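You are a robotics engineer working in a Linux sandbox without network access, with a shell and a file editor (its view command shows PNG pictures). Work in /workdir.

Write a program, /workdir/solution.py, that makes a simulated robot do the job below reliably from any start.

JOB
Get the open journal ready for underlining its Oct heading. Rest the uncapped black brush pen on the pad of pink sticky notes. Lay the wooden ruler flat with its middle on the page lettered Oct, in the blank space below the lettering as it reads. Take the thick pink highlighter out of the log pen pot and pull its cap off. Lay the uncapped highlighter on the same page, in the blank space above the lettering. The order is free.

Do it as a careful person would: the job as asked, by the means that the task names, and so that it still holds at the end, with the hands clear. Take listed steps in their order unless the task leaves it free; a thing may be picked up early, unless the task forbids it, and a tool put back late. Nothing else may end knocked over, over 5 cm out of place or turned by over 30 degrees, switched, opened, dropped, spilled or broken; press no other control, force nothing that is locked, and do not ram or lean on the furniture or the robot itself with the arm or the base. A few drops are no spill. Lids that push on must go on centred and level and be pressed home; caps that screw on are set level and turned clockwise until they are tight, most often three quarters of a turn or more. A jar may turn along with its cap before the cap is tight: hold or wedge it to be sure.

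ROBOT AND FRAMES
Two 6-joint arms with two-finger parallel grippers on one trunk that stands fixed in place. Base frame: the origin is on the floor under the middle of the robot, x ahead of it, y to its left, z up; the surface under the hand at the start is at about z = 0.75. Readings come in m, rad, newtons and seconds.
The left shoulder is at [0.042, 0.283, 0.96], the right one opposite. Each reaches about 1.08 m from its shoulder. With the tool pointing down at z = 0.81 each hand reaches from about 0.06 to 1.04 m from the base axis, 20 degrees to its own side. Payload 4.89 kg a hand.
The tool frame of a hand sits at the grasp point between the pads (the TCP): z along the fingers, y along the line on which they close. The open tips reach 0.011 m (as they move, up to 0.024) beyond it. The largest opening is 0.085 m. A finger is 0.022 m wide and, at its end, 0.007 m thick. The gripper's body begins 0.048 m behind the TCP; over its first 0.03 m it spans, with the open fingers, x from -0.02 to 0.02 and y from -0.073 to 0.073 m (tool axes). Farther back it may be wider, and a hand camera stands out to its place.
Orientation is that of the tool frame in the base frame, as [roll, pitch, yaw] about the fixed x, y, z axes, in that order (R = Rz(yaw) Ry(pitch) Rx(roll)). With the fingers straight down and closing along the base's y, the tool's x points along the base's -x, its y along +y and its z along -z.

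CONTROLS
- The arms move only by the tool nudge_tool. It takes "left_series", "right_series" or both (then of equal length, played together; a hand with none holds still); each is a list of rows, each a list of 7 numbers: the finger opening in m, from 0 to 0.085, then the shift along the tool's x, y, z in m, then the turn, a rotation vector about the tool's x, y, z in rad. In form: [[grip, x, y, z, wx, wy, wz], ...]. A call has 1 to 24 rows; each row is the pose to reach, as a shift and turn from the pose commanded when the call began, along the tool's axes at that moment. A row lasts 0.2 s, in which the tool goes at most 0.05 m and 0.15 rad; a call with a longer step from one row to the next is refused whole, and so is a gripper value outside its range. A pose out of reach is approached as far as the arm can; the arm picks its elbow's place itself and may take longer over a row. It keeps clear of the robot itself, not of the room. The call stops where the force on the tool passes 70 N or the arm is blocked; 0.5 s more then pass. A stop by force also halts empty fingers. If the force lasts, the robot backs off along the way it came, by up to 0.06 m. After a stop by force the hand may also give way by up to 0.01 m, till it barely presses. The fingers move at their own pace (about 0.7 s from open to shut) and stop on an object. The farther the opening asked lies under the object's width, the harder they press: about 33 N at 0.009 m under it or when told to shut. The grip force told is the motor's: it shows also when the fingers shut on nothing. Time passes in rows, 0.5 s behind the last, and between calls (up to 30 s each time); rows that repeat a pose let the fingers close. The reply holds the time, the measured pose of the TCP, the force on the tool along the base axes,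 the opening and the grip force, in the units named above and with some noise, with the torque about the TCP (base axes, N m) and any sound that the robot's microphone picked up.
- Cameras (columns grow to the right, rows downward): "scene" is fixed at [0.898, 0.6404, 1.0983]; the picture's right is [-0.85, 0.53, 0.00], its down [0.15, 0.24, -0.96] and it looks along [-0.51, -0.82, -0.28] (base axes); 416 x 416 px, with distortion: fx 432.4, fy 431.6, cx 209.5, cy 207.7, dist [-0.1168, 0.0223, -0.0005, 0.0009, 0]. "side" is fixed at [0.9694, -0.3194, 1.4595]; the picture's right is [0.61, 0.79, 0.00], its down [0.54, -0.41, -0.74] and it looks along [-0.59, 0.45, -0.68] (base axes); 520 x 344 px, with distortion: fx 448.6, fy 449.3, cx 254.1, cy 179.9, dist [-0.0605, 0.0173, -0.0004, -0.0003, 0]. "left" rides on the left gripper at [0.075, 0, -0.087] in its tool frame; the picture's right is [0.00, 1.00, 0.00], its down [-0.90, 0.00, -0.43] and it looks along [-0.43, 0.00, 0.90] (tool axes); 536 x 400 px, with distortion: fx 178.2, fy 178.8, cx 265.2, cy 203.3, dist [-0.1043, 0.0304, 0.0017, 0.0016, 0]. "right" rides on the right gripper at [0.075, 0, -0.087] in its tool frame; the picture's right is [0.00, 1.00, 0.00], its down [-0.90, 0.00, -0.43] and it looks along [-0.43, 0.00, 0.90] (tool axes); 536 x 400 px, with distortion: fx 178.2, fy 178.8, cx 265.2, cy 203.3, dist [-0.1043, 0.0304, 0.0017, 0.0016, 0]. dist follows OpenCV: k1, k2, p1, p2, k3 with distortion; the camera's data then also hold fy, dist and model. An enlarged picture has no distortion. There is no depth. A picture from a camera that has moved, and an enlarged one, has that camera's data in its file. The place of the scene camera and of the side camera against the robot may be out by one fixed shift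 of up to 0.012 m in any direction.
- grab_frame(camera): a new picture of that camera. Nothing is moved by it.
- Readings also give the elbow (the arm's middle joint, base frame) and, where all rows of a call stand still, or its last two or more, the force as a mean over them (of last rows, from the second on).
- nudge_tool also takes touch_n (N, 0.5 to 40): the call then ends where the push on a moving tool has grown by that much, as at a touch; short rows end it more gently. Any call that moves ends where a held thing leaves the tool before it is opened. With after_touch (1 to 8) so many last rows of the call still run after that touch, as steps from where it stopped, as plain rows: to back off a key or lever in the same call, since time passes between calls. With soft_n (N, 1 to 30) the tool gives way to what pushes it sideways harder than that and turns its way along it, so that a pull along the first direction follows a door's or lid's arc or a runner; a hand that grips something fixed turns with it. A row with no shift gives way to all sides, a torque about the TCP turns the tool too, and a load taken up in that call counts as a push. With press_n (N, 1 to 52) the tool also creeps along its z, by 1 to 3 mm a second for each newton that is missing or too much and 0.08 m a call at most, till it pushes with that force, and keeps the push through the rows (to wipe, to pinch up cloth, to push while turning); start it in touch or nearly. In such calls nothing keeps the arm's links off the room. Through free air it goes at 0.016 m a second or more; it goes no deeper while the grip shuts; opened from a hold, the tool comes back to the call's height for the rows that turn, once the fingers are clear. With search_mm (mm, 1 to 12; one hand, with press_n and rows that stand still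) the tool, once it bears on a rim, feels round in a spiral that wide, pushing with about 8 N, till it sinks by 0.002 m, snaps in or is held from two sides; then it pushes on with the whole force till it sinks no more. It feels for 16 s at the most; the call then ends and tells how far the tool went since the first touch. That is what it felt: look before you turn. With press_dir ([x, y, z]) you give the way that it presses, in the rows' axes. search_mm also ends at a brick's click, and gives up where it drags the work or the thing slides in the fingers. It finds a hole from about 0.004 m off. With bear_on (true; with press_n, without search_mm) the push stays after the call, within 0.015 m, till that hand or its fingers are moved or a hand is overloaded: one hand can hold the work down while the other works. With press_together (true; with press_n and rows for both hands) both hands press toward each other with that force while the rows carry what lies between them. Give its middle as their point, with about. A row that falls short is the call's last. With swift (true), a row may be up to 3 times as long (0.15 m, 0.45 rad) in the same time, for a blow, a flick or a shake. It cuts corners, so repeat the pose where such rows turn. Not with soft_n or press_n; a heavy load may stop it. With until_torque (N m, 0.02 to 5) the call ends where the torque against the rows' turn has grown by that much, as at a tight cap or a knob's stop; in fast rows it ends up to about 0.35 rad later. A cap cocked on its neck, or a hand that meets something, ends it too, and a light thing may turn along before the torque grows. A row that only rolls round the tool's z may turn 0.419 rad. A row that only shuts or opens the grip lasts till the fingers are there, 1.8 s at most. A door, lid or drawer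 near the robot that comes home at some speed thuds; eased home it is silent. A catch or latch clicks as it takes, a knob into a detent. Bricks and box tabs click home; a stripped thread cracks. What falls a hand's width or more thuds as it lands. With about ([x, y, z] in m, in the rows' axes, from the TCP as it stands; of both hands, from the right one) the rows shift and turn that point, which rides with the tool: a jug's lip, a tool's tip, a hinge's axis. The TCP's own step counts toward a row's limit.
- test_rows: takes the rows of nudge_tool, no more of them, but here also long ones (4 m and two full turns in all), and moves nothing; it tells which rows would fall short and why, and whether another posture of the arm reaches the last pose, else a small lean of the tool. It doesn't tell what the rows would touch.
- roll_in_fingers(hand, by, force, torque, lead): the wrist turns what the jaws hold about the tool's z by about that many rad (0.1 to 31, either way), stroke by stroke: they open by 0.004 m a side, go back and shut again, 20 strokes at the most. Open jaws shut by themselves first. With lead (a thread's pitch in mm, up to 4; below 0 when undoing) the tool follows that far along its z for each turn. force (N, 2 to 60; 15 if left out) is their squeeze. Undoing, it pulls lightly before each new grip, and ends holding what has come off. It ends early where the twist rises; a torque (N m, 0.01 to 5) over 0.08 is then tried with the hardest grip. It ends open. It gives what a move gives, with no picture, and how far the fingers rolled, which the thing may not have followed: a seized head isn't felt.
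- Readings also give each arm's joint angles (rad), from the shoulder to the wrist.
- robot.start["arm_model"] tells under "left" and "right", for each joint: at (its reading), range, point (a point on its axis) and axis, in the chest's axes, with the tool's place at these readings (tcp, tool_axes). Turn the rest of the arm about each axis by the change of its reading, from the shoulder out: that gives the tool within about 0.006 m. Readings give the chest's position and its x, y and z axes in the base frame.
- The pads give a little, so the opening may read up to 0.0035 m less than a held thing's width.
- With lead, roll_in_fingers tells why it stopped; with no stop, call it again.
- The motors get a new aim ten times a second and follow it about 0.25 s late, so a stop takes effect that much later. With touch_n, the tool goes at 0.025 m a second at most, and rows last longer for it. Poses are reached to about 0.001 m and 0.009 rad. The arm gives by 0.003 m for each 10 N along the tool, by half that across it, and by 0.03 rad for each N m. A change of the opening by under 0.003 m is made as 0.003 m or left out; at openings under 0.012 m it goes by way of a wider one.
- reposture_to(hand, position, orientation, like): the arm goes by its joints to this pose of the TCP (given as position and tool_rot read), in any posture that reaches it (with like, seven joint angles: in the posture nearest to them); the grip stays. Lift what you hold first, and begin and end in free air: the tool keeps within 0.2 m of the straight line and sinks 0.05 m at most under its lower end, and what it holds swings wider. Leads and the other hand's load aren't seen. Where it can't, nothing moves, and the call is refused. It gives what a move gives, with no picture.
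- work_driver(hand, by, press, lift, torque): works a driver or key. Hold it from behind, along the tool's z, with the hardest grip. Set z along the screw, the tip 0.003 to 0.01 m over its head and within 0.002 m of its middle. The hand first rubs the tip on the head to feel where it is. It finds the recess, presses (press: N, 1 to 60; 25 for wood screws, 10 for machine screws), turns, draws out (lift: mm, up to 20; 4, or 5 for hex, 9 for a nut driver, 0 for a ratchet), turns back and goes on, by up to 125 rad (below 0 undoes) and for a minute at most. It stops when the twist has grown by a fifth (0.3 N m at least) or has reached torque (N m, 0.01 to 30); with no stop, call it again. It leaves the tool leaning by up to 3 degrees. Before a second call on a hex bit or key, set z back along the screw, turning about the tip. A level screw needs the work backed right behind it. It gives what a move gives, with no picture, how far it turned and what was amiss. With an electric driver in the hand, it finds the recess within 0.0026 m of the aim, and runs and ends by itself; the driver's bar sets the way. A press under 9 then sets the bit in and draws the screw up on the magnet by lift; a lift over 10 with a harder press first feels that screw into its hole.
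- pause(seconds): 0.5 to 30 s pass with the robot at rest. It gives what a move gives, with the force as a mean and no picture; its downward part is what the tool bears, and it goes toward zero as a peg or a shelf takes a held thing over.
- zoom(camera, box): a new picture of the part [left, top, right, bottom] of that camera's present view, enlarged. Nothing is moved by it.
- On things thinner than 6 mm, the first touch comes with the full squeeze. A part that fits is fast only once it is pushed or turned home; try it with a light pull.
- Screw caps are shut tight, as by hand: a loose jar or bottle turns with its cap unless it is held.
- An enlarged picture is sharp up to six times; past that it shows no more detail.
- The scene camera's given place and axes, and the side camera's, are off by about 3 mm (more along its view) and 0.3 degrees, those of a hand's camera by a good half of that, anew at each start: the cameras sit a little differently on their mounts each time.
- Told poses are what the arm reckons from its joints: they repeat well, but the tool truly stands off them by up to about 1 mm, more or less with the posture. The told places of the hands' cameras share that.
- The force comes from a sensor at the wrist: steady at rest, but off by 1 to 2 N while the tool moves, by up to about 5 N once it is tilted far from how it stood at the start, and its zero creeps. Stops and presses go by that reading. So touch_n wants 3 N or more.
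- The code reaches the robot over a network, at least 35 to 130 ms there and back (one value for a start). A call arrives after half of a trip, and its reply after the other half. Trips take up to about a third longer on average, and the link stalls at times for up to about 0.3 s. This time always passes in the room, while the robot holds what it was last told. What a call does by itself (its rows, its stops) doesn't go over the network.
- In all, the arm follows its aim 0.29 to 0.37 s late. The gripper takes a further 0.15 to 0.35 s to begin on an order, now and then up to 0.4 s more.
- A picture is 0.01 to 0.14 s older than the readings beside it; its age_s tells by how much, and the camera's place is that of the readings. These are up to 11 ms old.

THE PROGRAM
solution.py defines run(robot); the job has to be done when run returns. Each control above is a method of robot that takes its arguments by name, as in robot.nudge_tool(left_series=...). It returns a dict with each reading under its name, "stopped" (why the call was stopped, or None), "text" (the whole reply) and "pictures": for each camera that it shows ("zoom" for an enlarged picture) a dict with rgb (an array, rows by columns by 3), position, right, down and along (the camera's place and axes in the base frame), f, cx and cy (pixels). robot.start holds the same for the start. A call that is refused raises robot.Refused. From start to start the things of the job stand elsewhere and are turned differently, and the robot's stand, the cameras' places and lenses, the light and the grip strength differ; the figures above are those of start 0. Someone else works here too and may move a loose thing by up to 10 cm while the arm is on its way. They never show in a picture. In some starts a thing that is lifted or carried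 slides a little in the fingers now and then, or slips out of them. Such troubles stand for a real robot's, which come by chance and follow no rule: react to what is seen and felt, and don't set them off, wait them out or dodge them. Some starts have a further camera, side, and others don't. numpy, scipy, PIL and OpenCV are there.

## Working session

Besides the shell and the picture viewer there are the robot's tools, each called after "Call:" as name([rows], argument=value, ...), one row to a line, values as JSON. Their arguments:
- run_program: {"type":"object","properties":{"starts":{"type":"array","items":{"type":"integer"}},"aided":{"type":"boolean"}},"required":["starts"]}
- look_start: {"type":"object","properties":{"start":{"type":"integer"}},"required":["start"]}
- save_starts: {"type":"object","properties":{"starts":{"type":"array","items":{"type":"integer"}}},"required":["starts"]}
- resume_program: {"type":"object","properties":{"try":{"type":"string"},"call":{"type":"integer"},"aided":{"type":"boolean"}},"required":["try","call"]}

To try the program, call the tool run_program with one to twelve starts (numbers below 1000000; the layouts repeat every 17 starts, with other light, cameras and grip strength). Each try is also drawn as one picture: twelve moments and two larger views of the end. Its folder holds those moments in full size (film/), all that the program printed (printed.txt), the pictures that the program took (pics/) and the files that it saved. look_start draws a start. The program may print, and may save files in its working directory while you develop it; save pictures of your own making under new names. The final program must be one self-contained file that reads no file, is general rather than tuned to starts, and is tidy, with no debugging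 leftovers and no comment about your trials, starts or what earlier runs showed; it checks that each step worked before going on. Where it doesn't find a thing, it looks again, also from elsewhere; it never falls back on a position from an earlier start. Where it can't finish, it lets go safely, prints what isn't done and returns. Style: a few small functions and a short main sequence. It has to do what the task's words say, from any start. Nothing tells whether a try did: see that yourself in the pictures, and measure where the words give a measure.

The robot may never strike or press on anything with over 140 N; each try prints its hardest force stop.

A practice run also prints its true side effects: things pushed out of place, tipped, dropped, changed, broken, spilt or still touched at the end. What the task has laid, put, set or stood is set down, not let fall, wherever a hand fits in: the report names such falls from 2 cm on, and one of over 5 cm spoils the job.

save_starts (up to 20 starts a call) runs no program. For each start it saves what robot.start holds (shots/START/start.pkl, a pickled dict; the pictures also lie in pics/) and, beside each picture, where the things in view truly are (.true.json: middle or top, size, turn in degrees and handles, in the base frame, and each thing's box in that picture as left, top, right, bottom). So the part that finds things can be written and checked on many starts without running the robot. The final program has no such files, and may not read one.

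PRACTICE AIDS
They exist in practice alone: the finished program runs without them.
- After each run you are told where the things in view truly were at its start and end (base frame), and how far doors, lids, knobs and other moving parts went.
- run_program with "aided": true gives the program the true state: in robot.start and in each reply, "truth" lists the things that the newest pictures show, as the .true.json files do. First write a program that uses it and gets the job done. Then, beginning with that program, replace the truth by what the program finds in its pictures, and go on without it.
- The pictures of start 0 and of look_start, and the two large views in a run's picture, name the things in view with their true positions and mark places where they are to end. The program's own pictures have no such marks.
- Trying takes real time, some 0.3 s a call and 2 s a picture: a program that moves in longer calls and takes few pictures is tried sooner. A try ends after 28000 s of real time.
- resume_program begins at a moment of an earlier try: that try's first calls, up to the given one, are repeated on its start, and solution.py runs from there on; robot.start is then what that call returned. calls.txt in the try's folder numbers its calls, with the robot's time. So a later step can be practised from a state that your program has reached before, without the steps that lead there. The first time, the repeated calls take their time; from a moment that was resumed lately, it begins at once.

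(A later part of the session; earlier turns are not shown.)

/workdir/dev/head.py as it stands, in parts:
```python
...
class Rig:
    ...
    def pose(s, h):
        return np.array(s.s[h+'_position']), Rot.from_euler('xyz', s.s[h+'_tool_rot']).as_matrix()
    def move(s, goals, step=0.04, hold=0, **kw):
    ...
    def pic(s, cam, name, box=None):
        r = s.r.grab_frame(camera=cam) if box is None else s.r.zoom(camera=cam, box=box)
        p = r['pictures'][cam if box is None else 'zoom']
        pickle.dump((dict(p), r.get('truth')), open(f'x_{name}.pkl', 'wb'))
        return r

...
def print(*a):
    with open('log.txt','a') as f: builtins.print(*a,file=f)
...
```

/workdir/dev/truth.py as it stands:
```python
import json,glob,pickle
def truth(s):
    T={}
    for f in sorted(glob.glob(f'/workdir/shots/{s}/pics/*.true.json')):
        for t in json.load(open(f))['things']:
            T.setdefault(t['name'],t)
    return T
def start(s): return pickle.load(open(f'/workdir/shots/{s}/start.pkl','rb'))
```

Call:
run_program(starts=[4], aided=true)

```text
start 4: the program ran to its end; ended at 315 s after 191 calls; force stops 2, the hardest at 87 N; side effects: none; picture: runs/007_start4/film.png
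truly, at the start (base frame, m): purple-ink brush pen middle [0.578, -0.008, 0.761], turned -1.0 degrees; sticky notes middle [0.401, -0.338, 0.755], turned 132.0 degrees; ruler middle [0.407, 0.141, 0.751], turned 86.0 degrees; october page foot space top [0.542, 0.08, 0.757], turned -90.0 degrees; pink highlighter middle [0.68, -0.022, 0.818], turned 77.0 degrees; october page heading space top [0.678, 0.08, 0.757], turned -90.0 degrees; pink highlighter cap middle [0.675, -0.015, 0.866], turned 77.0 degrees; tracker page fold middle [0.606, 0.191, 0.766], turned to -0.6 degrees (shut 0.0, open 60.0); tracker page fold middle [0.606, 0.167, 0.764], turned to 0.0 degrees (shut 0.0, open 60.0); striped planet sticker middle [0.521, 0.179, 0.766], turned -90.0 degrees; tracker page middle [0.606, 0.155, 0.761], turned to -0.3 degrees (shut 0.0, open 124.0); tracker page fold middle [0.606, 0.231, 0.763], turned to 0.8 degrees (shut 0.0, open 60.0); earth sticker middle [0.625, 0.246, 0.762], turned -90.0 degrees; journal cover middle [0.605, 0.223, 0.753], turned to -0.0 degrees (shut 179.0, open 0.0); tracker page fold middle [0.606, 0.272, 0.759], turned to 0.9 degrees (shut 0.0, open 60.0); october page middle [0.605, 0.079, 0.757], turned to -0.0 degrees (shut 0.0, open 178.0)
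truly, at the end (base frame, m): purple-ink brush pen middle [0.578, -0.008, 0.761], turned -1.0 degrees; sticky notes middle [0.401, -0.338, 0.755], turned 132.0 degrees; ruler middle [0.359, 0.3, 0.751], turned 148.0 degrees; october page foot space top [0.542, 0.08, 0.757], turned -90.0 degrees; pink highlighter middle [0.68, -0.022, 0.818], turned 77.0 degrees; october page heading space top [0.678, 0.08, 0.757], turned -90.0 degrees; gold tassel middle [0.503, 0.345, 0.751], turned -70.0 degrees; cherry sticker middle [0.536, 0.356, 0.758], turned -94.0 degrees; sticker pack end flap middle [0.535, 0.366, 0.759], turned to -0.0 degrees (shut 0.0, open 178.0); sticker sheet fold middle [0.541, 0.365, 0.758], turned to 0.9 degrees (shut 0.0, open 70.0); striped planet sticker middle [0.521, 0.179, 0.766], turned -90.0 degrees; macaron sticker middle [0.562, 0.329, 0.759], turned -91.0 degrees; cheesecake sticker middle [0.557, 0.368, 0.759], turned -94.0 degrees; sticker book cover middle [0.57, 0.345, 0.757], turned to -0.0 degrees (shut 0.0, open 175.0); sticker book middle [0.57, 0.345, 0.753], turned -94.0 degrees; sticker sheet fold middle [0.572, 0.363, 0.758], turned to 1.7 degrees (shut 0.0, open 70.0)
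truly, parts that move: tracker page fold turns from 0 (shut) to 60 (open) degrees: -0.6 at the start, -0.6 to -0.6 on the way, -0.6 at the end; tracker page fold turns from 0 (shut) to 60 (open) degrees: 0 at the start, 0 to 0 on the way, -0 at the end; tracker page turns from 0 (shut) to 124 (open) degrees: -0.3 at the start, -0.5 to -0.3 on the way, -0.5 at the end; tracker page fold turns from 0 (shut) to 60 (open) degrees: 0.8 at the start, 0.8 to 1.2 on the way, 1.2 at the end; journal cover turns from 179 (shut) to 0 (open) degrees: -0 at the start, -0 to -0 on the way, -0 at the end; tracker page fold turns from 0 (shut) to 60 (open) degrees: 0.9 at the start, 0.9 to 0.9 on the way, 0.9 at the end; october page turns from 0 (shut) to 178 (open) degrees: -0 at the start, -0 to -0 on the way, -0 at the end; sticker pack end flap turns from 0 (shut) to 178 (open) degrees: -0 at the start, -0 to -0 on the way, -0 at the end
```

```bash
cd /workdir; grep -v CHANGED runs/007_start4/log.txt | sed 's/; the commanded pose is now the measured one//' | cut -c1-260
```

```text
  STOP 14.3 stopped in row 3 (left hand): the held thing left the tool [ 0.024 -0.097 -0.022 -0.    -0.004 -0.002  0.302] [0.3601, 0.2003, 0.813] [0.6, 0.3, 0.2] 0.0244
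fast light 0.7733 2.7 30.6 21.4 21.7 62.0 stopped in row 3 
  STOP 30.1 stopped in row 7 (left hand): the held thing left the tool [ 0.024  0.094 -0.008 -0.     0.003  0.005 -0.302] [0.3605, 0.2863, 0.8125] [-0.4, 0.2, 0.0] 0.0244
slow light 0.7732 2.9 29.6 21.6 61.5 stopped in row 7 
  STOP 43.5 stopped in row 3 (left hand): the held thing left the tool [ 0.024  0.092  0.039 -0.    -0.003  0.003  0.296] [0.3595, 0.3004, 0.8115] [0.2, 0.3, 0.1] 0.0244
fast press 0.7729 5.4 30.1 21.4 21.7 60.5 stopped in row 3 
  STOP 54.0 stopped in row 1 (left hand): the force on the tool passed its limit at 71 N (the readings are from after the stop) [0.024 0.    0.    0.    0.    0.    0.   ] [0.3635, 0.3001, 0.7731] [0.5, 0.6, -0.1] 0.0341
slow press 0.7731 -0.1 30.8 21.3 21.2 21.4 21.1 21.5
  STOP 72.2 stopped in row 16 (left hand): the force on the tool passed its limit at 87 N (the readings are from after the stop) [ 0.024 -0.     0.     0.045  0.     0.     0.   ] [0.3602, 0.3001, 0.7734] [0.0, 0.1, 0.0] 0.0341
  STOP 88.0 stopped in row 3 (left hand): the held thing left the tool [ 0.024 -0.1   -0.011 -0.    -0.003 -0.003 -0.299] [0.3596, 0.1996, 0.8128] [-0.1, 0.0, 0.4] 0.0239
fast light 0.7731 2.7 32.0 21.5 21.7 21.6 61.8 stopped in row 3 
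  STOP 101.4 stopped in row 11 (left hand): the held thing left the tool [ 0.024  0.    -0.    -0.04   0.     0.     0.   ] [0.3599, 0.1989, 0.8093] [-0.4, 0.1, -0.1] 0.0239
slow light 0.7731 1.3 32.4 58.3 stopped in row 11
fast press 0.7728 6.2 32.1 21.2 21.7 21.9 21.9 21.6
slow press 0.7731 4.3 32.1 21.4 21.3 21.2 21.7 21.5
fast light 0.7731 1.6 32.1 22.0 21.7 21.7 21.4 21.9
  STOP 190.9 stopped in row 7 (left hand): the held thing left the tool [ 0.024 -0.077 -0.063  0.     0.004  0.003  0.298] [0.3601, 0.226, 0.8129] [-0.3, 0.3, -0.3] 0.0239
slow light 0.7731 2.2 32.4 21.6 22.0 20.9 21.1 61.9 stopped in row 7 
fast press 0.773 4.0 31.8 21.5 21.1 22.0 21.4 21.1
  STOP 233.3 stopped in row 9 (left hand): the held thing left the tool [ 0.024 -0.068 -0.074 -0.     0.004  0.001  0.304] [0.3596, 0.2003, 0.8111] [-0.3, 0.2, -0.1] 0.0239
slow press 0.773 4.8 32.2 21.6 21.2 21.9 22.0 60.1 stopped in row 9 
  STOP 247.2 stopped in row 3 (left hand): the held thing left the tool [ 0.024 -0.063 -0.078 -0.     0.004  0.001  0.297] [0.3602, 0.1997, 0.8128] [-0.8, 0.6, 0.5] 0.0239
fast light 0.773 1.6 32.1 22.0 21.5 61.8 stopped in row 3 
slow light 0.773 2.3 32.2 21.2 21.6 21.6 21.7 21.6
  STOP 286.2 stopped in row 1 (left hand): the held thing left the tool [ 0.024 -0.055 -0.084 -0.     0.001 -0.002  0.298] [0.36, 0.2914, 0.8111] [-0.2, 0.7, -0.5] 0.0239
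fast press 0.773 5.4 32.3 21.4 23.5 60.1 stopped in row 1 
slow press 0.773 5.8 31.7 21.8 21.2 21.2 21.0 22.0
```

Call:
save_starts(starts=[17,18,19,20,21,22,23,24,25,26,27,28,29,30,31,32,33,34,35,36])

```text
shots/17: start.pkl, pics/000_scene.true.json, pics/000_right.true.json, pics/000_left.true.json, pics/000_side.true.json
shots/18: start.pkl, pics/000_scene.true.json, pics/000_right.true.json, pics/000_left.true.json, pics/000_side.true.json
shots/19: start.pkl, pics/000_scene.true.json, pics/000_right.true.json, pics/000_left.true.json, pics/000_side.true.json
shots/20: start.pkl, pics/000_scene.true.json, pics/000_right.true.json, pics/000_left.true.json, pics/000_side.true.json
shots/21: start.pkl, pics/000_scene.true.json, pics/000_right.true.json, pics/000_left.true.json, pics/000_side.true.json
shots/22: start.pkl, pics/000_scene.true.json, pics/000_right.true.json, pics/000_left.true.json, pics/000_side.true.json
shots/23: start.pkl, pics/000_scene.true.json, pics/000_right.true.json, pics/000_left.true.json, pics/000_side.true.json
shots/24: start.pkl, pics/000_scene.true.json, pics/000_right.true.json, pics/000_left.true.json, pics/000_side.true.json
shots/25: start.pkl, pics/000_scene.true.json, pics/000_right.true.json, pics/000_left.true.json, pics/000_side.true.json
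shots/26: start.pkl, pics/000_scene.true.json, pics/000_right.true.json, pics/000_left.true.json, pics/000_side.true.json
shots/27: start.pkl, pics/000_scene.true.json, pics/000_right.true.json, pics/000_left.true.json, pics/000_side.true.json
shots/28: start.pkl, pics/000_scene.true.json, pics/000_right.true.json, pics/000_left.true.json, pics/000_side.true.json
shots/29: start.pkl, pics/000_scene.true.json, pics/000_right.true.json, pics/000_left.true.json, pics/000_side.true.json
shots/30: start.pkl, pics/000_scene.true.json, pics/000_right.true.json, pics/000_left.true.json, pics/000_side.true.json
shots/31: start.pkl, pics/000_scene.true.json, pics/000_right.true.json, pics/000_left.true.json, pics/000_side.true.json
shots/32: start.pkl, pics/000_scene.true.json, pics/000_right.true.json, pics/000_left.true.json, pics/000_side.true.json
shots/33: start.pkl, pics/000_scene.true.json, pics/000_right.true.json, pics/000_left.true.json, pics/000_side.true.json
shots/34: start.pkl, pics/000_scene.true.json, pics/000_right.true.json, pics/000_left.true.json, pics/000_side.true.json
shots/35: start.pkl, pics/000_scene.true.json, pics/000_right.true.json, pics/000_left.true.json, pics/000_side.true.json
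shots/36: start.pkl, pics/000_scene.true.json, pics/000_right.true.json, pics/000_left.true.json, pics/000_side.true.json
```

Call:
save_starts(starts=[37,38,39,40,41,42,43,44,45,46,47,48,49,50,51,52,53,54,55,56])

```text
shots/37: start.pkl, pics/000_scene.true.json, pics/000_right.true.json, pics/000_left.true.json, pics/000_side.true.json
shots/38: start.pkl, pics/000_scene.true.json, pics/000_right.true.json, pics/000_left.true.json, pics/000_side.true.json
shots/39: start.pkl, pics/000_scene.true.json, pics/000_right.true.json, pics/000_left.true.json, pics/000_side.true.json
shots/40: start.pkl, pics/000_scene.true.json, pics/000_right.true.json, pics/000_left.true.json, pics/000_side.true.json
shots/41: start.pkl, pics/000_scene.true.json, pics/000_right.true.json, pics/000_left.true.json, pics/000_side.true.json
shots/42: start.pkl, pics/000_scene.true.json, pics/000_right.true.json, pics/000_left.true.json, pics/000_side.true.json
shots/43: start.pkl, pics/000_scene.true.json, pics/000_right.true.json, pics/000_left.true.json, pics/000_side.true.json
shots/44: start.pkl, pics/000_scene.true.json, pics/000_right.true.json, pics/000_left.true.json, pics/000_side.true.json
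shots/45: start.pkl, pics/000_scene.true.json, pics/000_right.true.json, pics/000_left.true.json, pics/000_side.true.json
shots/46: start.pkl, pics/000_scene.true.json, pics/000_right.true.json, pics/000_left.true.json, pics/000_side.true.json
shots/47: start.pkl, pics/000_scene.true.json, pics/000_right.true.json, pics/000_left.true.json, pics/000_side.true.json
shots/48: start.pkl, pics/000_scene.true.json, pics/000_right.true.json, pics/000_left.true.json, pics/000_side.true.json
shots/49: start.pkl, pics/000_scene.true.json, pics/000_right.true.json, pics/000_left.true.json, pics/000_side.true.json
shots/50: start.pkl, pics/000_scene.true.json, pics/000_right.true.json, pics/000_left.true.json, pics/000_side.true.json
shots/51: start.pkl, pics/000_scene.true.json, pics/000_right.true.json, pics/000_left.true.json, pics/000_side.true.json
shots/52: start.pkl, pics/000_scene.true.json, pics/000_right.true.json, pics/000_left.true.json, pics/000_side.true.json
shots/53: start.pkl, pics/000_scene.true.json, pics/000_right.true.json, pics/000_left.true.json, pics/000_side.true.json
shots/54: start.pkl, pics/000_scene.true.json, pics/000_right.true.json, pics/000_left.true.json, pics/000_side.true.json
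shots/55: start.pkl, pics/000_scene.true.json, pics/000_right.true.json, pics/000_left.true.json, pics/000_side.true.json
shots/56: start.pkl, pics/000_scene.true.json, pics/000_right.true.json, pics/000_left.true.json, pics/000_side.true.json
```

Call:
save_starts(starts=[57,58,59,60,61,62,63,64,65,66,67,68,69,70,71,72,73,74,75,76])

```text
shots/57: start.pkl, pics/000_scene.true.json, pics/000_right.true.json, pics/000_left.true.json, pics/000_side.true.json
shots/58: start.pkl, pics/000_scene.true.json, pics/000_right.true.json, pics/000_left.true.json, pics/000_side.true.json
shots/59: start.pkl, pics/000_scene.true.json, pics/000_right.true.json, pics/000_left.true.json, pics/000_side.true.json
shots/60: start.pkl, pics/000_scene.true.json, pics/000_right.true.json, pics/000_left.true.json, pics/000_side.true.json
shots/61: start.pkl, pics/000_scene.true.json, pics/000_right.true.json, pics/000_left.true.json, pics/000_side.true.json
shots/62: start.pkl, pics/000_scene.true.json, pics/000_right.true.json, pics/000_left.true.json, pics/000_side.true.json
shots/63: start.pkl, pics/000_scene.true.json, pics/000_right.true.json, pics/000_left.true.json, pics/000_side.true.json
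shots/64: start.pkl, pics/000_scene.true.json, pics/000_right.true.json, pics/000_left.true.json, pics/000_side.true.json
shots/65: start.pkl, pics/000_scene.true.json, pics/000_right.true.json, pics/000_left.true.json, pics/000_side.true.json
shots/66: start.pkl, pics/000_scene.true.json, pics/000_right.true.json, pics/000_left.true.json, pics/000_side.true.json
shots/67: start.pkl, pics/000_scene.true.json, pics/000_right.true.json, pics/000_left.true.json, pics/000_side.true.json
shots/68: start.pkl, pics/000_scene.true.json, pics/000_right.true.json, pics/000_left.true.json, pics/000_side.true.json
shots/69: start.pkl, pics/000_scene.true.json, pics/000_right.true.json, pics/000_left.true.json, pics/000_side.true.json
shots/70: start.pkl, pics/000_scene.true.json, pics/000_right.true.json, pics/000_left.true.json, pics/000_side.true.json
shots/71: start.pkl, pics/000_scene.true.json, pics/000_right.true.json, pics/000_left.true.json, pics/000_side.true.json
shots/72: start.pkl, pics/000_scene.true.json, pics/000_right.true.json, pics/000_left.true.json, pics/000_side.true.json
shots/73: start.pkl, pics/000_scene.true.json, pics/000_right.true.json, pics/000_left.true.json, pics/000_side.true.json
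shots/74: start.pkl, pics/000_scene.true.json, pics/000_right.true.json, pics/000_left.true.json, pics/000_side.true.json
shots/75: start.pkl, pics/000_scene.true.json, pics/000_right.true.json, pics/000_left.true.json, pics/000_side.true.json
shots/76: start.pkl, pics/000_scene.true.json, pics/000_right.true.json, pics/000_left.true.json, pics/000_side.true.json
```

```bash
cd /workdir/dev; cat > geo.py <<'E'
import numpy as np, cv2
def project(pic, pts):
    d = np.asarray(pts, float) - pic['position']
    z = np.maximum(d @ pic['along'], 1e-3)
    x, y = d @ pic['right'] / z, d @ pic['down'] / z
    k1, k2, p1, p2, k3 = pic.get('dist', np.zeros(5))
    r = np.minimum(x * x + y * y, 25)
    k = 1 + r * (k1 + r * (k2 + r * k3))
    u = pic['cx'] + pic['f'] * (x * k + 2 * p1 * x * y + p2 * (r + 2 * x * x))
    v = pic['cy'] + pic.get('fy', pic['f']) * (y * k + p1 * (r + 2 * y * y) + 2 * p2 * x * y)
    h, w = pic['rgb'].shape[:2]
    return u, v, (u > 0) & (u < w - 1) & (v > 0) & (v < h - 1) & (y < 0.11)
def sample(pic, pts):
    u, v, ok = project(pic, pts)
    return cv2.remap(pic['rgb'], u.astype('f4'), v.astype('f4'), cv2.INTER_LINEAR).astype('f4'), ok
def patch(c, yaw, a, b, z):
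    A, B = np.meshgrid(a, b, indexing='ij'); co, si = np.cos(yaw), np.sin(yaw)
    return np.stack([c[0] + A * co - B * si, c[1] + A * si + B * co, 0 * A + z], -1)
E
python3 - <<'E'
from truth import *; from geo import *
np.set_printoptions(precision=2,suppress=True,linewidth=200)
D={}
for s in range(77):
    T=truth(s); d=start(s); T0=truth(s%17)
    for n in T:
        if n in T0 and 'centre' in T[n] and 'fold' not in n and np.abs(np.subtract(T[n]['centre'],T0[n]['centre'])).max()>0.003: print('diff',s,n)
    if 'side' not in d['pictures']: print('noside',s)
    for c in('left','right'):
        p=d['pictures'][c]
        r=T['ruler']; y=np.radians(r['yaw'])
        P={'ruler':patch(r['centre'],y,np.linspace(-.14,.14,30),np.linspace(-.012,.012,5),.753),'rside':patch(r['centre'],y,np.linspace(-.14,.14,30),[-.03,-.025,.025,.03],.75),
          'pad':patch(T['sticky notes']['centre'],0,[-.02,0,.02],[-.02,0,.02],.76),'page':patch(T['october page foot space']['top'],0,[-.02,0,.02],[-.04,0,.04],.757),
          'pside':patch(T['october page foot space']['top'],0,[-.06,-.07],[-.04,0,.04],.757),
          'pen':patch(T['purple-ink brush pen']['centre'],0,[0],[-.06,-.055,.03,.035],.761),'penside':patch(T['purple-ink brush pen']['centre'],0,[-.02,.02],[-.06,-.04],.761)}
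        h=np.array(T['pink highlighter']['centre']); P['cap']=(h+[[-.005,.008,.048],[-.005,.008,.052]])[None]
        for k,pts in P.items():
            v,ok=sample(p,pts)
            if ok.mean()>.5: D.setdefault(k,{})[s,c]=np.median(v[ok],0)
for k,v in D.items():
    a=np.array(list(v.values())); R,G,B=a.T
    q=lambda x:np.percentile(x,[0,5,50,95,100])
    print(k,len(a),'G',q(G),'R/G',q(R/G),'B/G',q(B/G),'m',q(np.log(R*B/G/G)))
ks=[k for k in D['ruler'] if k in D['rside']]
dl=np.array([np.log(D['ruler'][k]/D['rside'][k]) for k in ks])
print(q(dl[:,0]-dl[:,1]),q(dl[:,2]-dl[:,1]),q(dl[:,1]))
print(sorted(D['pside'],key=lambda k:-D['pside'][k][2])[:8], sorted(D['rside'],key=lambda k:-D['rside'][k][2])[:8])
E
```

```text
ruler 114 G [ 70.   109.3  169.   214.68 233.  ] R/G [1.09 1.16 1.28 1.41 1.58] B/G [0.59 0.61 0.67 0.75 0.84] m [-0.26 -0.22 -0.14 -0.05 -0.01]
rside 112 G [ 70.    97.1  153.25 206.   218.5 ] R/G [1.1  1.17 1.27 1.38 1.49] B/G [0.43 0.46 0.52 0.6  0.63] m [-0.59 -0.53 -0.39 -0.31 -0.21]
pad 94 G [ 76.  101.3 147.  186.4 222. ] R/G [1.15 1.28 1.43 1.58 1.62] B/G [1.01 1.05 1.1  1.15 1.2 ] m [0.2  0.34 0.46 0.53 0.56]
page 154 G [180.   221.65 254.   255.   255.  ] R/G [0.94 0.98 1.   1.04 1.06] B/G [0.94 0.96 1.   1.01 1.03] m [-0.07 -0.03  0.    0.02  0.04]
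pside 153 G [111.  151.4 194.  230.8 251.5] R/G [1.01 1.09 1.19 1.29 1.41] B/G [0.44 0.45 0.51 0.61 0.71] m [-0.63 -0.57 -0.49 -0.38 -0.21]
pen 152 G [ 27.    39.27  60.25  92.67 129.5 ] R/G [0.98 1.05 1.15 1.29 1.38] B/G [0.63 0.7  0.83 0.95 1.08] m [-0.2  -0.14 -0.04  0.05  0.07]
penside 148 G [ 67.    92.38 119.   143.15 168.5 ] R/G [1.23 1.26 1.33 1.43 1.51] B/G [0.43 0.45 0.49 0.54 0.58] m [-0.58 -0.51 -0.43 -0.35 -0.3 ]
cap 35 G [ 85.5   90.55 110.5  132.75 144.  ] R/G [1.63 1.65 1.79 1.9  1.92] B/G [1.08 1.1  1.17 1.23 1.24] m [0.66 0.66 0.74 0.79 0.83]
[-0.05 -0.03  0.01  0.05  0.09] [0.08 0.2  0.26 0.33 0.36] [-0.06 -0.01  0.08  0.19  0.23]
[(2, 'left'), (11, 'right'), (62, 'left'), (11, 'left'), (43, 'left'), (28, 'left'), (21, 'left'), (24, 'right')] [(21, 'left'), (23, 'left'), (76, 'left'), (59, 'left'), (24, 'left'), (23, 'right'), (25, 'right'), (28, 'left')]
```

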